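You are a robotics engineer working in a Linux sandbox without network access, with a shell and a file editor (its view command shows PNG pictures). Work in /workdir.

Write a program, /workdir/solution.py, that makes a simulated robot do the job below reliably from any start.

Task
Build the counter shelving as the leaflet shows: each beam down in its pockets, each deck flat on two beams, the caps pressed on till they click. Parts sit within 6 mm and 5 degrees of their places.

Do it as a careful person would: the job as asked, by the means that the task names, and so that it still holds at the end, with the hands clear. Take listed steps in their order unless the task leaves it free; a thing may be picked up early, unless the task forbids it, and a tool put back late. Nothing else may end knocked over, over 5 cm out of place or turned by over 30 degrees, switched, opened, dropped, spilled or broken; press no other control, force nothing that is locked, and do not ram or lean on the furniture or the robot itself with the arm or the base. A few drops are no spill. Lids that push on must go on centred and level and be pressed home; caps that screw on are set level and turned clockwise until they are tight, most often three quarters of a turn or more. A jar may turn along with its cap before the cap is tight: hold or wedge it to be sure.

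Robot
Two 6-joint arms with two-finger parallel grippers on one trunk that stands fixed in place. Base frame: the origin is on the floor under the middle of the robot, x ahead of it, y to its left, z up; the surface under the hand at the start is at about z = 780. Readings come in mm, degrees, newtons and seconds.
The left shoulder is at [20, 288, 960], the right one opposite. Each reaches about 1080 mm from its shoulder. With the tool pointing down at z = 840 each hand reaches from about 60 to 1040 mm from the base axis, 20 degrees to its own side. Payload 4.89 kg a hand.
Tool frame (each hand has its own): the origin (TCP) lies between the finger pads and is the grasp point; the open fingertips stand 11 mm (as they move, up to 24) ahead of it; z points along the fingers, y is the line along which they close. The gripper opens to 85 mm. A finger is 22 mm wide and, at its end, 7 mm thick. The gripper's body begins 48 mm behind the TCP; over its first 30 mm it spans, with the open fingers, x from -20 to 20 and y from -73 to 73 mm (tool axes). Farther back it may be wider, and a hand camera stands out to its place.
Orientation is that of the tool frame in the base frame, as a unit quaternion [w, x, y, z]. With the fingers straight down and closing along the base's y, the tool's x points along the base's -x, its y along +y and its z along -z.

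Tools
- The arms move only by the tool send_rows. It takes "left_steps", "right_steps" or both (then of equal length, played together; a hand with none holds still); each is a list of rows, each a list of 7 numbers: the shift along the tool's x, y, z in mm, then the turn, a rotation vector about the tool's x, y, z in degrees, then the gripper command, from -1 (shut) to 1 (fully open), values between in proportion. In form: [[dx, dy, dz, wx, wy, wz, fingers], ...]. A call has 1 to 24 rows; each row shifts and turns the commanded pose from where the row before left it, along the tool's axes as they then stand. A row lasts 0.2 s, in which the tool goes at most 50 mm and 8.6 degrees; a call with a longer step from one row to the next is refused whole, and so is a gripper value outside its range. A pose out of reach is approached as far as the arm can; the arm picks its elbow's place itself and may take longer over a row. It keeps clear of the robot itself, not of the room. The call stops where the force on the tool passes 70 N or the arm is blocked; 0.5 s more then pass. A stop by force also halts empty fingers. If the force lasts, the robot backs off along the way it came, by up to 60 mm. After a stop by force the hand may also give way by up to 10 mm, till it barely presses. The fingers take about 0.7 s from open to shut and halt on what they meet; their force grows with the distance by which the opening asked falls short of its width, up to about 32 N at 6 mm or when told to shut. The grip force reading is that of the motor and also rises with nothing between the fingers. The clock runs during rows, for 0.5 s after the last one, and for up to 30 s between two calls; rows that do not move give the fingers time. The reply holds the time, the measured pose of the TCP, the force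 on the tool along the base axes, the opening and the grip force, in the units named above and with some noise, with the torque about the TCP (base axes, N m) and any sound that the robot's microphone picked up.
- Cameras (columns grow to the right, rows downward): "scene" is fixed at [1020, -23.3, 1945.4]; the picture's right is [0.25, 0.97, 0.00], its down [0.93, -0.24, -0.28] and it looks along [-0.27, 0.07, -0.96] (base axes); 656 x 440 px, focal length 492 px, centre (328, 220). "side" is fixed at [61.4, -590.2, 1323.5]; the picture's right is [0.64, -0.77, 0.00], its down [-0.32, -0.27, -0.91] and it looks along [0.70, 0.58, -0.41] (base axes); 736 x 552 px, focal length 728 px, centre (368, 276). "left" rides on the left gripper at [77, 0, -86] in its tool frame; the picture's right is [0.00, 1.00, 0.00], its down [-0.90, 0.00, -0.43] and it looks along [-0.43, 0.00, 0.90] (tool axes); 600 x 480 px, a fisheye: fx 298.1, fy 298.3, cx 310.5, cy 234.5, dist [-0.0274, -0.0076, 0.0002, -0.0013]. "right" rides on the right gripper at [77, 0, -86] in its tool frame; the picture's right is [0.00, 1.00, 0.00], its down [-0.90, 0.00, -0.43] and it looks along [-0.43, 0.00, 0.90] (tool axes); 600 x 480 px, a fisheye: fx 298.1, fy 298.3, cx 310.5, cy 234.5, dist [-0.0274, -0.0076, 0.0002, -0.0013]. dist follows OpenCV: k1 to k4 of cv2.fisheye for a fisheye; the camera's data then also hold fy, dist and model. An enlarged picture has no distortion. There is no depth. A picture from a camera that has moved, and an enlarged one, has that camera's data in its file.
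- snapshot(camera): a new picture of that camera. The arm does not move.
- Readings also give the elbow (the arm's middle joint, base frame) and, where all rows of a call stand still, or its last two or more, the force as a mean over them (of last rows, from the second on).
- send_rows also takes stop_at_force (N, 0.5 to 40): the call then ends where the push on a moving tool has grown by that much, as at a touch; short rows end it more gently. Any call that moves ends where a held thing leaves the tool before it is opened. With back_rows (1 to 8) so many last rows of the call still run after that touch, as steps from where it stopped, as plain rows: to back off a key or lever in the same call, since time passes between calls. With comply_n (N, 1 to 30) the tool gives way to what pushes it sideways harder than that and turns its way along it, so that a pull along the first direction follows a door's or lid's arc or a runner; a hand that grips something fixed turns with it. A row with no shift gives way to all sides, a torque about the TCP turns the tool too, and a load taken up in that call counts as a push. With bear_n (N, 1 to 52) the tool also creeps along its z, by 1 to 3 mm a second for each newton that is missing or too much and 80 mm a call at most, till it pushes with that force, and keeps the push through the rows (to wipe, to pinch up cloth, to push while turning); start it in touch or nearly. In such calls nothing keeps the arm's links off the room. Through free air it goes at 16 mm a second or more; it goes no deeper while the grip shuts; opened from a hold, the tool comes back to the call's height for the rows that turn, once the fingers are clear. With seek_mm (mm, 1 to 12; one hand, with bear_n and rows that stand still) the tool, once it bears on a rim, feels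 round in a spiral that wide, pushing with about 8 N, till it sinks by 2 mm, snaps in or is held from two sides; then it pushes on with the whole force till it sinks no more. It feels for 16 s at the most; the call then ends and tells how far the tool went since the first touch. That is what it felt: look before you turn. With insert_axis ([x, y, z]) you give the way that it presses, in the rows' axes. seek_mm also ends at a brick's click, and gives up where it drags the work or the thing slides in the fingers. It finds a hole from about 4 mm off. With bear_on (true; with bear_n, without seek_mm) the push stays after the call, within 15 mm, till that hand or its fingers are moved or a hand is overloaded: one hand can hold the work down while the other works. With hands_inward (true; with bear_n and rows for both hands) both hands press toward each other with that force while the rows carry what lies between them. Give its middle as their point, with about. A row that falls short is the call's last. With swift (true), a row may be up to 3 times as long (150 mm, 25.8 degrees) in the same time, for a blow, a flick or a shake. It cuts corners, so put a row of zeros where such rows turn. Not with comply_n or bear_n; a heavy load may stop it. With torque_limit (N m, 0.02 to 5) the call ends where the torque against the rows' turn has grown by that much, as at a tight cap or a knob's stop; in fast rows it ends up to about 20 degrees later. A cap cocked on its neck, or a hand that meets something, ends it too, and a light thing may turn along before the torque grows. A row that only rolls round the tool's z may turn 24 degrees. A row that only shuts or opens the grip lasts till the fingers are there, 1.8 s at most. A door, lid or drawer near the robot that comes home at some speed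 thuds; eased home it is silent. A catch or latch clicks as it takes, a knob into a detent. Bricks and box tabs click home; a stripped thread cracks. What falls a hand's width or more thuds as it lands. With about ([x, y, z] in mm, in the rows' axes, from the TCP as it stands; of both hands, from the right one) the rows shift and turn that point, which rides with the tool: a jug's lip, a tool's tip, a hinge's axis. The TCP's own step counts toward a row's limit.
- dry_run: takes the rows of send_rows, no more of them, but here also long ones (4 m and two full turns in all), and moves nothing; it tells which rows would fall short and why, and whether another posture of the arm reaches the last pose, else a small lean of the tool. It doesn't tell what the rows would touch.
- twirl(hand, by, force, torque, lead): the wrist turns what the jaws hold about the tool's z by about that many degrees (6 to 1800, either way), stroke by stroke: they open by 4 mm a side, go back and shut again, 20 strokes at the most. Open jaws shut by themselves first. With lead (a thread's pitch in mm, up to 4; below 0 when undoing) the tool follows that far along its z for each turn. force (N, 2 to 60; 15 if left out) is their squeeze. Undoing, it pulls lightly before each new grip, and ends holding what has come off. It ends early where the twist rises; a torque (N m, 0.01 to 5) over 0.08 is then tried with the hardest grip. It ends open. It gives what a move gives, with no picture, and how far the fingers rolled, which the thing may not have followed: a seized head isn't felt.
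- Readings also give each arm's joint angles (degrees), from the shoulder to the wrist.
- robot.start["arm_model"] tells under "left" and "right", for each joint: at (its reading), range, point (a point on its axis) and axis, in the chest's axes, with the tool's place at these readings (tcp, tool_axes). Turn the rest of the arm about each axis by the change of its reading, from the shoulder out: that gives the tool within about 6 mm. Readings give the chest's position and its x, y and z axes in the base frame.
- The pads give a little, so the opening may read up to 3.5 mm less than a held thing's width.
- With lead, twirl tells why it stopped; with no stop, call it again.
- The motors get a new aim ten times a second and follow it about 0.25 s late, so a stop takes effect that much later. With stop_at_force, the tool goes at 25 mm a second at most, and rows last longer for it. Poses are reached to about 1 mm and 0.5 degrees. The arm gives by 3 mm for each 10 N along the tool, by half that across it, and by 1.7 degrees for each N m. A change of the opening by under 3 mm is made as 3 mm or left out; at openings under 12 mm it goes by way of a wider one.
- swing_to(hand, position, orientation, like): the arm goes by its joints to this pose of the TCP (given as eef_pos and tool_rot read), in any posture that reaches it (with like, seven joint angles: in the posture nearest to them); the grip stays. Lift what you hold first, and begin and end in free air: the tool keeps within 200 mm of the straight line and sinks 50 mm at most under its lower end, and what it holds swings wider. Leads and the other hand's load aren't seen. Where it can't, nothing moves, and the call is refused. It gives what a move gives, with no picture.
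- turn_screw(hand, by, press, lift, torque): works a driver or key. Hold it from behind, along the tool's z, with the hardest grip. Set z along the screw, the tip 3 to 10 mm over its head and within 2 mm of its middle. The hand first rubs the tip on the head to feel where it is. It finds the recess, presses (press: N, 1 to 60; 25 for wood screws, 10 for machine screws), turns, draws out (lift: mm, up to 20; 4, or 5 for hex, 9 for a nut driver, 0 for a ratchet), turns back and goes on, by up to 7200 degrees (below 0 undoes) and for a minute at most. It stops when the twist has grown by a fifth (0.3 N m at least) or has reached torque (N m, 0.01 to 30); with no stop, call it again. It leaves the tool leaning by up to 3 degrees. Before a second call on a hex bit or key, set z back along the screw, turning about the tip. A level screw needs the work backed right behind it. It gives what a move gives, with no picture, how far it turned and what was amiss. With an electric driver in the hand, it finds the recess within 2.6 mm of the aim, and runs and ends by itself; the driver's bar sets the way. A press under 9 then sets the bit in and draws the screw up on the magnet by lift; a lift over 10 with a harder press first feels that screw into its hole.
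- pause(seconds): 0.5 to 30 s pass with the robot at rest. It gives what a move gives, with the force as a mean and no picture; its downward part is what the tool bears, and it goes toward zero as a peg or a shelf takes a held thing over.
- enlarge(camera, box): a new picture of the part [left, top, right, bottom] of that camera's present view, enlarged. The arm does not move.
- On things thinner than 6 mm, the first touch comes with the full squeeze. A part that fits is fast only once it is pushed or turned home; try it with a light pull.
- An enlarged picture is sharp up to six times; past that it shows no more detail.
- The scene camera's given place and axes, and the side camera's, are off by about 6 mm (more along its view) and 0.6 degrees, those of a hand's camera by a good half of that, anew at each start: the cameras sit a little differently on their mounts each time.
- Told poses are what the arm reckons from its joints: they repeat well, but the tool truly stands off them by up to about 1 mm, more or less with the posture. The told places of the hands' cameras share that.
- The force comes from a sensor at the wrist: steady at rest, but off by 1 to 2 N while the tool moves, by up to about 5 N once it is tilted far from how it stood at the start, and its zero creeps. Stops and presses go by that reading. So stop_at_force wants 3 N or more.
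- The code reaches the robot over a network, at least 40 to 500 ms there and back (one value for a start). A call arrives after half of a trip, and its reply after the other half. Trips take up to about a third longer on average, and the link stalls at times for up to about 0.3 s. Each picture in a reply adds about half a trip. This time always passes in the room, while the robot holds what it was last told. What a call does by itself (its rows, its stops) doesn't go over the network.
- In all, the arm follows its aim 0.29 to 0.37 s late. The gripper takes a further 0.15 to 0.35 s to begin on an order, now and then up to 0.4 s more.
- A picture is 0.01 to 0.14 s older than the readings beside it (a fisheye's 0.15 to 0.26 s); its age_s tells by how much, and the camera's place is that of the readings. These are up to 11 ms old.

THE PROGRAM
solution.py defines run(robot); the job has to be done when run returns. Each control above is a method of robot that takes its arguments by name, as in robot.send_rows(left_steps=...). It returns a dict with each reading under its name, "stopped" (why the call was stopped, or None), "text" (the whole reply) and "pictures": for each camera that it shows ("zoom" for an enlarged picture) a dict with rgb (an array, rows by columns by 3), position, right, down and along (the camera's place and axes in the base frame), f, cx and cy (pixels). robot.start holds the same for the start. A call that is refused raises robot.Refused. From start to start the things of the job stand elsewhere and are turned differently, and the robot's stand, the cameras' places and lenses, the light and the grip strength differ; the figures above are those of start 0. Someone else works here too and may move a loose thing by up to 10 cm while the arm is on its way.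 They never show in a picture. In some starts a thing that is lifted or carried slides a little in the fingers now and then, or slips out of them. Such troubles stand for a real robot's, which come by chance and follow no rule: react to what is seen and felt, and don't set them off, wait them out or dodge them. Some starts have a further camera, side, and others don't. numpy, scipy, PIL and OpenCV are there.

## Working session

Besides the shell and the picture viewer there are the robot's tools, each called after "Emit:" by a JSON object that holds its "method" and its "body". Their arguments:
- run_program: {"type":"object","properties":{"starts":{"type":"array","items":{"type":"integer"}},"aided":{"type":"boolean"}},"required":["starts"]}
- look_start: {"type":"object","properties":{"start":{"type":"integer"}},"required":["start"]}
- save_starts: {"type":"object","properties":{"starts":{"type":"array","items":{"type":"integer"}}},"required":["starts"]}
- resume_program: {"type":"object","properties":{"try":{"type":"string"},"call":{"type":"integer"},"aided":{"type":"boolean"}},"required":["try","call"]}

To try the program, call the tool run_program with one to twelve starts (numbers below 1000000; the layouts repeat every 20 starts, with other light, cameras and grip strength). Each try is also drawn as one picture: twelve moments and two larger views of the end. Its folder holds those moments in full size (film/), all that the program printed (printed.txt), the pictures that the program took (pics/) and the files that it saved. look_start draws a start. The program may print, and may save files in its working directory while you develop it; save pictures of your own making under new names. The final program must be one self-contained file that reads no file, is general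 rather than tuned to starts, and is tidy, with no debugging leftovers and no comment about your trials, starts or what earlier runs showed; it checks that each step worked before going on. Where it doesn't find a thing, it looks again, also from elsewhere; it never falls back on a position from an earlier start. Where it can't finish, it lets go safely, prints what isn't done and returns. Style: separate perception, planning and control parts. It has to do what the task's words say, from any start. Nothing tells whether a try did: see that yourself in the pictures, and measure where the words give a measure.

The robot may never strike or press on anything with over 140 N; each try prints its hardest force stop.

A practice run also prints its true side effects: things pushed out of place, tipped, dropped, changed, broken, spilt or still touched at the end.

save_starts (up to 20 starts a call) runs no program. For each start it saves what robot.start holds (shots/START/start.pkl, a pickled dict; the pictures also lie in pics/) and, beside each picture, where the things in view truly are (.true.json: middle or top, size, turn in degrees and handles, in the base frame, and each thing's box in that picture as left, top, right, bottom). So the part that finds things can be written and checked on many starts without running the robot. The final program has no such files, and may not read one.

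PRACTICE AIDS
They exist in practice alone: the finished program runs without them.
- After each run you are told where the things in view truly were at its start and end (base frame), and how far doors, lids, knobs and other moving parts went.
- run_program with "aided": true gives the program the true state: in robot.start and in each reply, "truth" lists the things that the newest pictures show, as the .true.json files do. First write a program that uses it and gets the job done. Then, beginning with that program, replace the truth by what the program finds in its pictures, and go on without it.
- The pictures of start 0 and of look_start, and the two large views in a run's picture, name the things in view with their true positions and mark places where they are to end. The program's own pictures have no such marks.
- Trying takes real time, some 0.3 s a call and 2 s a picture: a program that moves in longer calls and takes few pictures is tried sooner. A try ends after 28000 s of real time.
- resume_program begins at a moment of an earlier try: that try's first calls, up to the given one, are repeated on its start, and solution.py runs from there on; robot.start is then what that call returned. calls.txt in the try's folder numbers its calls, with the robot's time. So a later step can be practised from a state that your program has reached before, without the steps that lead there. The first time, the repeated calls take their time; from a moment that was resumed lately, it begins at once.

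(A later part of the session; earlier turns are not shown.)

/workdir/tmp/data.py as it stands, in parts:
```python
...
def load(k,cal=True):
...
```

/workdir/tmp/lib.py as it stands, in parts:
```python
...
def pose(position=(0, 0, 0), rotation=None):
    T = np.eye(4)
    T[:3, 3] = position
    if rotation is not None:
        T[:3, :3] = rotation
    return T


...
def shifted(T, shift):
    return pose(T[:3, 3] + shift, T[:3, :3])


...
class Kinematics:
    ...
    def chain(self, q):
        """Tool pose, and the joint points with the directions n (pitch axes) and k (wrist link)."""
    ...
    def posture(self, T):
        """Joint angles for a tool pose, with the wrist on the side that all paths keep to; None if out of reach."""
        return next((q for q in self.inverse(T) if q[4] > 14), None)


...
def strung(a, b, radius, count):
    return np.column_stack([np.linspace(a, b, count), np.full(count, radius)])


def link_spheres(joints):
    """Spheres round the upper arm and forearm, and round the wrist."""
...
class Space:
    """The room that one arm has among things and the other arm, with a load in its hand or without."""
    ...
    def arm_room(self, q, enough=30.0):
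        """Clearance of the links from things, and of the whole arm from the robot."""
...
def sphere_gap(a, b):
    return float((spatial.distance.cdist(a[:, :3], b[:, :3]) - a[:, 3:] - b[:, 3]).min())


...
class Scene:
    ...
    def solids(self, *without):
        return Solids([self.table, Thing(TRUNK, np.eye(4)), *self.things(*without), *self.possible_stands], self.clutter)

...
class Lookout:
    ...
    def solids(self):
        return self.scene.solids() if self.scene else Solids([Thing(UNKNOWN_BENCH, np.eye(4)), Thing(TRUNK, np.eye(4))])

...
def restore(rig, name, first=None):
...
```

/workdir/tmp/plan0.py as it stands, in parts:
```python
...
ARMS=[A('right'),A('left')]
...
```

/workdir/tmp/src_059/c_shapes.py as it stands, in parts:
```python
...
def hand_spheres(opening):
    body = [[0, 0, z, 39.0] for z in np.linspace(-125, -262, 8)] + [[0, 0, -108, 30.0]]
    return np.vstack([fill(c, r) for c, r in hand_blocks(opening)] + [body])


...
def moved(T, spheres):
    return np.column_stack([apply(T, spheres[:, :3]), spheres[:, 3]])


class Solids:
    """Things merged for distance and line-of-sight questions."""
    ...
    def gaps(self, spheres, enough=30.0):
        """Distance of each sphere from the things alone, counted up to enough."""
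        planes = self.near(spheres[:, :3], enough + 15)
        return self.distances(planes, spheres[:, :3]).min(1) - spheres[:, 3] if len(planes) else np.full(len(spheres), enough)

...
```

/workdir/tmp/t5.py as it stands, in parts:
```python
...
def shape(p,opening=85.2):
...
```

```bash
cd /workdir; for a in "041_start127 c210" "045_start178 c216" "046_start197 c454" "056_start236 c329" "059_start237 c312" "059_start237 c705" "059_start256 c227"; do set -- $a; n=$(grep -n "^$2 " runs/$1/log.txt | head -1 | cut -d: -f1); echo "== $a $(ls runs/$1/v001.pkl 2>/dev/null)"; head -$((n+3)) runs/$1/log.txt | grep -v "  post" | tail -9 | cut -c1-190; done; cat src/b_kinematics.py; sed -n '/^def stand_shape/,/^def fingertip/p' src/c_shapes.py
```

```text
== 041_start127 c210 runs/041_start127/v001.pkl
c203 p68 t497 shelving 0.61 236.2 [-0.09 -0.62 0.26 0.05 0.06 -0.00]
c203 p68 t497 SEATED front left post 0.87 170.5 [0.14 -0.31 0.30 0.04 -0.05 0.08]
c203 p68 t497 CHECKPOINT built 3 real 801 cpu 115 MB 662
c203 p68 t497 inspect post [1010.0 37.5 786.7] [0.00 -0.01 -0.03] [[0.00 0.00] [0.00 0.00] [54.0 0.00]]
c203 p68 t497   wider -0.03 [985.4 -10.5 787.0]
c210 p70 t528    reply [the right forearm leant on something, up to 20 N] [the right forearm leant on something, up to 20 N]
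c211 p71 t528 found post []
c211 p71 t528 CHECKPOINT built 3 real 842 cpu 127 MB 662
c211 p71 t528 one has gone
== 045_start178 c216 runs/045_start178/v001.pkl
c202 p77 t518 CHECKPOINT built 4 real 757 cpu 117 MB 665
c209 p79 t560 inspect beam [682.2 -180.7 801.7] [0.75 0.73 0.72] [[2.48 5.90] [2.47 5.90] [2.48 5.90]]
c209 p79 t560 MOVE Pick beam [681.3 -180.2 799.5 -4.24 -4.36 89.8] left 16.4 [6.90 0.00 25.3 179.0 0.00 18.8]
c213 p80 t577 glance 0.84 67.7 [0.19 -0.53 0.33] 0.43
c215 p80 t582 approach None [0.42 0.22 -0.48 -0.26 -0.01 0.34] [-0.70 -0.60 0.40]
c216 p80 t584    reply [the left forearm leant on something, up to 6 N] [the left forearm leant on something, up to 6 N]
c216 p80 t584 shut 8.00 8 [-3.40 -0.20 0.80] 36.1
c217 p80 t587 lifted 8.00 [-0.40 -0.40 -0.80]
c218 p81 t587 load 1 False 0.74 44.4 [0.00 -0.19 0.05 0.01 -0.00 0.41]
== 046_start197 c454 runs/046_start197/v001.pkl
c446 p130 t1274 inspect post [1000.5 70.5 787.3] [0.30 0.33 -0.03 0.14 0.25] [[0.47 0.56] [2.80 2.44] [37.6 179.8] [74.8 8.04] [75.5 3.42]]
c446 p130 t1274   wider 0.65 [1004.3 79.7 788.3]
c446 p130 t1274 CHECKPOINT built 3 real 2047 cpu 423 MB 671
c446 p130 t1274 MOVE Drag post [1004.3 79.7 788.3 50.9 -90.7 -91.7] right 0.00 [1020.9 -120.8 788.3 35.7 -104.4 -105.7] True [1026.3 33.2 817.6]
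c451 p131 t1315 glance 0.76 99.2 [0.53 -0.23 -0.34] 0.47
c454 p131 t1322    reply [the right forearm leant on something, up to 63 N hardest press of base, trunk or arm so far: 63 N] [the right forearm leant on something, up to 63 N hardest press o
c454 p131 t1322 touch False [1.44 -1.73 0.23] [-0.30 0.10 0.10]
c455 p131 t1323    reply [the right forearm leant on something, up to 63 N hardest press of base, trunk or arm so far: 63 N] [the right forearm leant on something, up to 63 N hardest press o
c456 p131 t1325    reply [the right forearm leant on something, up to 8 N hardest press of base, trunk or arm so far: 63 N] [the right forearm leant on something, up to 8 N hardest press of 
== 056_start236 c329 runs/056_start236/v001.pkl
c320 p99 t815 MOVE Drag post [1131.4 -173.3 787.6 17.3 -118.1 -117.8] right 0.00 [1032.9 -244.8 787.6 4.20 125.8 125.6] True [1117.7 -229.7 818.2]
c323 p100 t839 glance 0.46 65.7 [-0.02 1.02 -0.23] 0.11
c326 p100 t846 touch True [0.27 0.04 -1.40] [-0.20 -0.30 1.00]
c327 p100 t848   drag 0 [0.27 0.04 -1.50] [-2.60 -0.40 6.00]
c328 p100 t850   drag 1 [-12.6 -6.46 -2.40] [2.20 1.60 5.70]
c329 p100 t852    reply [the right forearm leant on something, up to 17 N] [the right forearm leant on something, up to 17 N]
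c329 p100 t852   drag 2 [-26.4 -12.6 -2.50] [0.60 2.20 5.60]
c330 p100 t854    reply [the right forearm leant on something, up to 11 N] [the right forearm leant on something, up to 11 N]
c330 p100 t854   drag 3 [-38.6 -20.7 -2.90] [2.20 1.60 6.70]
== 059_start237 c312 runs/059_start237/v001.pkl
c294 p90 t725   wider 0.72 [1023.2 -47.1 788.8]
c294 p90 t725 CHECKPOINT built 2 real 896 cpu 159 MB 653
c294 p90 t725 stirred [1007.1 81.9]
c302 p93 t746 MOVE Drag post [1024.3 -46.5 787.3 -72.8 65.5 -66.0] right 91.1 [1008.9 -23.2 787.3 -74.5 62.6 -63.1] False [1055.5 -84.3 808.5]
c309 p94 t778 glance 0.76 66.8 [-0.38 -0.14 -0.26] 0.36
c312 p94 t784    reply [the right forearm leant on something, up to 15 N] [the right forearm leant on something, up to 15 N]
c312 p94 t784 push [-15.0 36.3 1.71] [-16.1 37.9 0.00] [1.70 -2.80 1.40]
c313 p94 t786    reply [the right forearm leant on something, up to 11 N] [the right forearm leant on something, up to 11 N]
c318 p96 t795 stand 0.94 146.2 [749.3 152.2 783.3 0.01 0.55 -1.52] [0.51 -0.99 -1.93]
== 059_start237 c705 runs/059_start237/v001.pkl
c691 p196 t1843 stand 0.70 112.9 [745.2 151.6 786.0 0.72 0.45 -0.13] [-3.51 -1.68 0.78]
c696 p198 t1857 inspect post [1011.9 98.1 788.6] [0.76 0.75 -0.03 0.30 0.47 0.56] [[1.81 3.92] [1.97 4.24] [11.6 17.5] [25.0 21.7] [74.5 4.41] [75.4 4.20]]
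c696 p198 t1857 CHECKPOINT built 3 real 2342 cpu 567 MB 653
c696 p198 t1857 MOVE Drag post [1012.3 99.8 789.2 -77.6 -52.6 53.6] left 0.00 [1011.3 204.6 789.2 -78.5 -50.6 51.6] True [1005.3 139.6 814.9]
c702 p199 t1904 glance 0.81 102.2 [-0.21 0.13 -0.53] 1.53
c705 p199 t1910    reply [the left forearm leant on something, up to 37 N hardest press of base, trunk or arm so far: 37 N] [the left forearm leant on something, up to 37 N hardest press of 
c705 p199 t1910 touch False [0.75 -0.99 -1.34] [-0.20 -0.30 0.40]
c706 p199 t1912    reply [the left forearm leant on something, up to 37 N hardest press of base, trunk or arm so far: 37 N] [the left forearm leant on something, up to 37 N hardest press of 
c707 p199 t1913    reply [hardest press of base, trunk or arm so far: 37 N] [hardest press of base, trunk or arm so far]
== 059_start256 c227 runs/059_start256/v001.pkl
c211 p64 t484 CHECKPOINT built 3 real 622 cpu 69 MB 652
c211 p64 t484 stirred [1037.2 -358.2]
c222 p69 t514 inspect post [1020.9 -366.6 787.5] [0.83 0.81 0.80 0.37 0.57] [[0.25 0.86] [0.27 1.22] [0.26 1.24] [75.6 1.19] [75.9 1.42]]
c222 p69 t514 MOVE Pick post [1021.0 -366.4 787.6 -89.7 -6.07 6.59] right 83.3 [-4.23 -20.5 -3.22 -99.7 88.7 29.5]
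c226 p70 t525 glance 0.89 92.8 [0.21 -0.40 -0.29] 0.48
c227 p70 t527    reply [the right wrist leant on something, up to 10 N] [the right wrist leant on something, up to 10 N]
c228 p70 t529 approach None [0.28 0.09 -0.17 0.14 0.06 0.04] [-0.80 -0.40 0.10]
c229 p70 t531 shut 24.0 20 [6.40 1.70 6.10] 42.9
c230 p70 t532    reply [stopped in row 5 (right hand): the held thing left the tool; the commanded pose is now the measured one] []


# ---------------------------------------------------------------- arm kinematics

class Kinematics:
    """Closed-form model of one arm. The left arm is the right one's mirror image."""

    UPPER, FORE, OFFSET, WRIST, HAND = 425.0, 392.0, 134.0, 100.0, 242.0
    LOW = np.array([-168.0, -93.0, 6.0, -63.0, -167.0, -172.0])
    HIGH = np.array([168.0, 110.0, 161.0, 270.0, 167.0, 172.0])

    def __init__(self, side, start):
        self.flip = np.array([1.0, 1.0 if side == "right" else -1.0, 1.0])
        self.base = (np.array(start["arm_model"][side]["point"][0]) + start["chest position"]) * self.flip

    def chain(self, q):
        """Tool pose, and the joint points with the directions n (pitch axes) and k (wrist link)."""
        a, b, c, d, e, f = np.radians(q)
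        u, n = np.array([math.cos(a), math.sin(a), 0.0]), np.array([-math.sin(a), math.cos(a), 0.0])
        t = b + c - d + math.pi / 2
        elbow = self.base + self.UPPER * (math.sin(b) * u + math.cos(b) * Z)
        wrist = elbow + self.FORE * (math.sin(b + c) * u + math.cos(b + c) * Z)
        k = math.sin(t) * u + math.cos(t) * Z
        across = math.cos(t) * u - math.sin(t) * Z
        flange = wrist + self.OFFSET * n + self.WRIST * k
        z = math.cos(e) * n + math.sin(e) * across
        side = math.cos(e) * across - math.sin(e) * n
        x, y = -math.cos(f) * k - math.sin(f) * side, math.sin(f) * k - math.cos(f) * side
        m = self.flip
        T = pose((flange + self.HAND * z) * m, np.column_stack([x * m, y * m * m[1], z * m]))
        return T, [v * m for v in (self.base, elbow, wrist, flange, n, k)]

    def forward(self, q):
        return self.chain(q)[0]

    def inverse(self, T):
        """The joint angles (up to two wrist postures) that reach a tool pose."""
        m = self.flip
        p, x, z = T[:3, 3] * m, T[:3, 0] * m, T[:3, 2] * m
        dx, dy, dz = p - self.HAND * z - self.base
        if dx * dx + dy * dy < (self.OFFSET + 20) ** 2:
            return []
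        r = math.sqrt(dx * dx + dy * dy - self.OFFSET ** 2)
        a = math.atan2(dy, dx) - math.atan2(self.OFFSET, r)
        u, n = np.array([math.cos(a), math.sin(a), 0.0]), np.array([-math.sin(a), math.cos(a), 0.0])
        found = []
        for sign in (1.0, -1.0):
            e = sign * math.acos(np.clip(z @ n, -1, 1))
            t = math.atan2(-z[2] * sign, (z @ u) * sign)
            ru, rz = r - self.WRIST * math.sin(t), dz - self.WRIST * math.cos(t)
            cosine = (ru * ru + rz * rz - self.UPPER ** 2 - self.FORE ** 2) / (2 * self.UPPER * self.FORE)
            if abs(cosine) > 1:
                continue
            c = math.acos(cosine)
            b = math.atan2(ru, rz) - math.atan2(self.FORE * math.sin(c), self.UPPER + self.FORE * cosine)
            k = math.sin(t) * u + math.cos(t) * Z
            side = math.cos(e) * (math.cos(t) * u - math.sin(t) * Z) - math.sin(e) * n
            q = np.degrees([a, b, c, b + c + math.pi / 2 - t, e, math.atan2(-x @ side, -x @ k)])
            q[3] = (q[3] + 76.5) % 360 - 76.5
            if np.all(q >= self.LOW) and np.all(q <= self.HIGH):
                found.append(q)
        return found

    def posture(self, T):
        """Joint angles for a tool pose, with the wrist on the side that all paths keep to; None if out of reach."""
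        return next((q for q in self.inverse(T) if q[4] > 14), None)
def stand_shape():
    """The leaflet's stand. Origin in the middle of its fold, x along its foot plate."""
    panel = block((0, STAND_PANEL), (-STAND_HALF_WIDTH, STAND_HALF_WIDTH), (-3, 0)) @ STAND_FOLD.T + 2.5 * Z
    plate = block((0, 192), (-STAND_HALF_WIDTH, STAND_HALF_WIDTH), (-1, 3))
    gusset = np.array([(x, y, z) for pair in (((0, 0), (120, 208)), ((183, 0), (123, 208))) for y in (-1.5, 1.5) for x, z in pair])
    shape = Shape("stand", [panel, plate, gusset + 126 * Y, gusset - 126 * Y], 14.0, [np.eye(3)])
    shape.outline(panel, LIGHT)
    shape.outline(plate, LIGHT)
    return shape


POST, BAR, BEAM, DECK, CAP = post_shape(), bar_shape(), beam_shape(), deck_shape(), cap_shape()
BASE, TRAY, STAND, GLOSSY_POST = base_shape(), tray_shape(), stand_shape(), glossy_post_shape(POST)
LENGTHS = {POST: Z, BEAM: X}
MATS, FITTINGS, GUSSETS = Shape("mats", TRAY.solids[:3]), Shape("fittings", TRAY.solids[3:]), Shape("gussets", STAND.solids[2:])

MAX_OPENING = 85.0
CAMERA_MOUNT = pose((77, 0, -86), np.column_stack([Y, (-0.9027, 0, -0.4303), (-0.4303, 0, 0.9027)]))


def fingertip(opening):
```

```bash
cd /workdir/tmp; export OMP_NUM_THREADS=1; cat > x4.py <<'E'
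from replay import *
def ev(run,call,p,side,shift,good=None):
    name,opening,Ts,ws,*more=pickle.load(open(f'/workdir/runs/{run}/v{p:03d}.pkl','rb'))
    cs=sorted(int(f.split('_c')[-1][:-4]) for f in glob.glob(f'/workdir/runs/{run}/state_c*.pkl'))
    sc=restore(None,f'/workdir/runs/{run}/state_c{max(x for x in cs if x<=call)}.pkl'); sc0=restore(None,f'/workdir/runs/{run}/state_c{good or cs[0]}.pkl')
    arm=ARMS[side=='left']; T=Ts[side=='left']
    T=shifted(T,shift) if np.ndim(shift) else T@pose(shift*Z)
    q=arm.kinematics.posture(T); _,j=arm.kinematics.chain(q); limbs,wrist=link_spheres(j)
    base,elbow,wr,fl,n,k=j; dense=strung(elbow+7*n,wr+7*n,44,60)
    print(run,call,side,'q',q.round(),'arm_room',round(Space(arm.kinematics,sc.solids(),arm.parked_other,0).arm_room(q),1))
    for nm,s in (('believed',sc),('first',sc0)):
        for t in [s.stand,*s.built.values()]:
            S=Solids([t]); g=S.gaps(dense); w=S.gaps(wrist)
            if min(g.min(),w.min())<45: print('    ',nm,t.shape.kind,'fore9 %.1f dense %.1f at %.2f wrist %.1f at %d'%(S.gaps(limbs[11:]).min(),g.min(),g.argmin()/59,w.min(),w.argmin()), dense[g.argmin(),:3].round(), vec(t.T) if t is s.stand else '')
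    print('     clutter fore %.1f wrist %.1f'%(sc.clutter.gaps(dense).min(),sc.clutter.gaps(wrist).min()), 'self', round(sphere_gap(moved(T,hand_spheres(20)),limbs),1))
ev('041_start127',210,70,'right',np.zeros(3))
ev('045_start178',216,80,'left',70.)
ev('046_start197',454,131,'right',np.array([1.4,-1.7,-12.]))
ev('056_start236',329,100,'right',np.array([-26,-12.6,-14.5]))
ev('059_start237',312,94,'right',np.array([-15,36,-10.3]))
ev('059_start237',705,199,'left',np.array([0.7,-1,-13.3]))
ev('059_start256',227,70,'right',np.zeros(3))
ev('059_start256',227,70,'right',40.)
E
python3 x4.py; python3 -c "
import pickle,pprint; s=pickle.load(open('/workdir/shots/0/start.pkl','rb')); pprint.pprint(s['arm_model']['right'],width=200)"; grep -n "STAND_" ../src/c_shapes.py | head -4
```

```text
041_start127 210 right q [   5.   45.   77.  163.   60. -159.] arm_room 30.0
     believed stand fore9 30.0 dense 30.0 at 0.00 wrist 30.0 at 0 [ 359. -385. 1260.] [932.71  99.92 973.55   0.66  87.27  -0.55]
     believed post fore9 30.0 dense 30.0 at 0.00 wrist 30.0 at 0 [ 359. -385. 1260.] 
     believed post fore9 30.0 dense 30.0 at 0.00 wrist 30.0 at 0 [ 359. -385. 1260.] 
     believed post fore9 30.0 dense 30.0 at 0.00 wrist 30.0 at 0 [ 359. -385. 1260.] 
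     first stand fore9 30.0 dense 30.0 at 0.00 wrist 30.0 at 0 [ 359. -385. 1260.] [932.71  99.92 973.55   0.66  87.27  -0.55]
     clutter fore 238.9 wrist 230.7 self 72.0
045_start178 216 left q [ 38.  64.  38.  99. 103. -51.] arm_room 9.6
     believed stand fore9 30.0 dense 30.0 at 0.00 wrist 30.0 at 0 [ 355.  177. 1146.] [843.7  148.21 783.24   0.12   0.6    1.08]
     believed post fore9 30.0 dense 30.0 at 0.00 wrist 30.0 at 0 [ 355.  177. 1146.] 
     believed post fore9 50.8 dense 50.1 at 0.97 wrist 30.0 at 0 [ 645.  -53. 1067.] 
     believed post fore9 14.6 dense 13.2 at 0.78 wrist 30.0 at 0 [ 589.   -9. 1082.] 
     believed post fore9 180.1 dense 179.8 at 0.47 wrist 30.0 at 0 [ 497.   64. 1107.] 
     first stand fore9 30.0 dense 30.0 at 0.00 wrist 30.0 at 0 [ 355.  177. 1146.] [843.7  148.21 783.24   0.12   0.6    1.08]
     clutter fore 320.8 wrist 271.0 self 76.4
046_start197 454 right q [ 12.  90.  11. 151.  64. 110.] arm_room 6.6
     believed stand fore9 30.0 dense 30.0 at 0.00 wrist 19.2 at 8 [ 474. -325.  957.] [748.38 152.82 784.57  -0.08   0.53  -1.62]
     believed post fore9 30.0 dense 30.0 at 0.00 wrist 30.0 at 0 [ 474. -325.  957.] 
     believed post fore9 30.0 dense 30.0 at 0.00 wrist 30.0 at 0 [ 474. -325.  957.] 
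     believed post fore9 30.0 dense 30.0 at 0.00 wrist 30.0 at 0 [ 474. -325.  957.] 
     first stand fore9 30.0 dense 30.0 at 0.00 wrist 19.2 at 8 [ 474. -325.  957.] [748.38 152.82 784.57  -0.08   0.53  -1.62]
     clutter fore 73.3 wrist 54.8 self 72.8
056_start236 329 right q [  1.  81.  33. 168.  82. 149.] arm_room 2.6
     believed stand fore9 30.0 dense 30.0 at 0.00 wrist 30.0 at 0 [ 479. -408. 1028.] [798.74  52.81 785.72  -0.12   0.21  -1.34]
     believed post fore9 30.0 dense 30.0 at 0.00 wrist 30.0 at 0 [ 479. -408. 1028.] 
     believed post fore9 30.0 dense 30.0 at 0.00 wrist 30.0 at 0 [ 479. -408. 1028.] 
     believed post fore9 30.0 dense 30.0 at 0.00 wrist 30.0 at 0 [ 479. -408. 1028.] 
     first stand fore9 30.0 dense 30.0 at 0.00 wrist 30.0 at 0 [ 479. -408. 1028.] [798.74  52.81 785.72  -0.12   0.21  -1.34]
     clutter fore 63.4 wrist 54.5 self 77.7
059_start237 312 right q [ 12.  81.  30. 163.  83. 160.] arm_room 9.3
     believed stand fore9 30.0 dense 30.0 at 0.00 wrist 14.3 at 8 [ 470. -327. 1023.] [744.19 150.05 779.22  -0.33   1.13   0.07]
     believed post fore9 30.0 dense 30.0 at 0.00 wrist 30.0 at 0 [ 470. -327. 1023.] 
     believed post fore9 30.0 dense 30.0 at 0.00 wrist 30.0 at 0 [ 470. -327. 1023.] 
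     first stand fore9 30.0 dense 30.0 at 0.00 wrist 14.8 at 8 [ 470. -327. 1023.] [748.75 153.24 785.21  -0.05   0.39  -1.62]
     clutter fore 78.2 wrist 55.8 self 78.1
059_start237 705 left q [ -5.  91.  11. 110.  18.  74.] arm_room 7.7
     believed stand fore9 75.0 dense 73.5 at 0.80 wrist 18.2 at 5 [788. 477. 890.] [745.24 151.56 785.99   0.72   0.45  -0.13]
     believed post fore9 142.6 dense 142.7 at 0.49 wrist 30.0 at 0 [672. 467. 914.] 
     believed post fore9 30.0 dense 30.0 at 0.00 wrist 30.0 at 0 [484. 450. 954.] 
     believed post fore9 135.8 dense 134.9 at 0.31 wrist 30.0 at 0 [601. 461. 930.] 
     first stand fore9 74.2 dense 72.9 at 0.83 wrist 8.9 at 5 [801. 478. 887.] [748.75 153.24 785.21  -0.05   0.39  -1.62]
     clutter fore 168.6 wrist 152.5 self 64.3
059_start256 227 right q [   5.   79.   13.  107.  129. -114.] arm_room 7.3
     believed stand fore9 30.0 dense 30.0 at 0.00 wrist 12.3 at 8 [ 475. -377. 1044.] [797.38  56.24 784.65  -0.11   0.51  -2.04]
     believed post fore9 30.0 dense 30.0 at 0.00 wrist 30.0 at 0 [ 475. -377. 1044.] 
     believed post fore9 30.0 dense 30.0 at 0.00 wrist 30.0 at 0 [ 475. -377. 1044.] 
     believed post fore9 30.0 dense 30.0 at 0.00 wrist 30.0 at 0 [ 475. -377. 1044.] 
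     first stand fore9 30.0 dense 30.0 at 0.00 wrist 9.9 at 8 [ 475. -377. 1044.] [799.06  52.87 784.58  -0.14   0.51  -1.33]
     clutter fore 162.3 wrist 155.9 self 57.1
059_start256 227 right q [   3.   83.    8.  108.  129. -116.] arm_room 30.0
     believed stand fore9 30.0 dense 30.0 at 0.00 wrist 30.0 at 0 [ 481. -389. 1010.] [797.38  56.24 784.65  -0.11   0.51  -2.04]
     believed post fore9 30.0 dense 30.0 at 0.00 wrist 30.0 at 0 [ 481. -389. 1010.] 
     believed post fore9 30.0 dense 30.0 at 0.00 wrist 30.0 at 0 [ 481. -389. 1010.] 
     believed post fore9 30.0 dense 30.0 at 0.00 wrist 30.0 at 0 [ 481. -389. 1010.] 
     first stand fore9 30.0 dense 30.0 at 0.00 wrist 30.0 at 0 [ 481. -389. 1010.] [799.06  52.87 784.58  -0.14   0.51  -1.33]
     clutter fore 126.2 wrist 116.4 self 57.5
{'at': [-3.83, -1.1, 0.0, 91.29, 90.19, 90.0, -3.81],
 'axis': [[0.0, 0.0, 1.0], [0.0668, 0.9978, 0.0], [0.0, 0.0, 0.0], [0.0668, 0.9978, 0.0], [-0.0668, -0.9978, 0.0], [-0.9978, 0.0668, -0.0002], [0.0002, 0.0, -1.0]],
 'point': [[60.0, -420.0, 0.0], [69.2, -282.3, 0.0], [69.2, -282.3, 0.0], [52.3, -412.5, 424.9], [443.4, -438.7, 423.7], [451.9, -311.9, 423.7], [551.7, -318.6, 323.7]],
 'range': [[-170.0, 170.0], [-95.0, 112.0], [0.0, 0.0], [2.0, 164.0], [-66.0, 273.0], [-170.0, 170.0], [-175.0, 175.0]],
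 'slides': [False, False, False, False, False, False, False],
 'tcp': [551.7, -318.6, 181.6],
 'tool_axes': [[-1.0, 0.0004, -0.0002], [0.0004, 1.0, 0.0], [0.0002, 0.0, -1.0]]}
203:STAND_HALF_WIDTH, STAND_PANEL, STAND_FOLD = 210.0, 299.0, rot(Y, -60.4)
208:    panel = block((0, STAND_PANEL), (-STAND_HALF_WIDTH, STAND_HALF_WIDTH), (-3, 0)) @ STAND_FOLD.T + 2.5 * Z
209:    plate = block((0, 192), (-STAND_HALF_WIDTH, STAND_HALF_WIDTH), (-1, 3))
```

```bash
cd /workdir; ls; wc -l src/*.py
```

```text
__pycache__
pics
runs
shots
solution.py
src
start0
tmp
    73 src/a_geometry.py
    66 src/b_kinematics.py
   358 src/c_shapes.py
   114 src/d_camera.py
   186 src/e_fit.py
   411 src/f_find.py
   155 src/g_paths.py
   458 src/h_plans.py
   341 src/h_shifts.py
    77 src/i_views.py
   215 src/k_arm.py
   314 src/m_watch.py
   321 src/n_handle.py
   196 src/p_job.py
  3285 total
```

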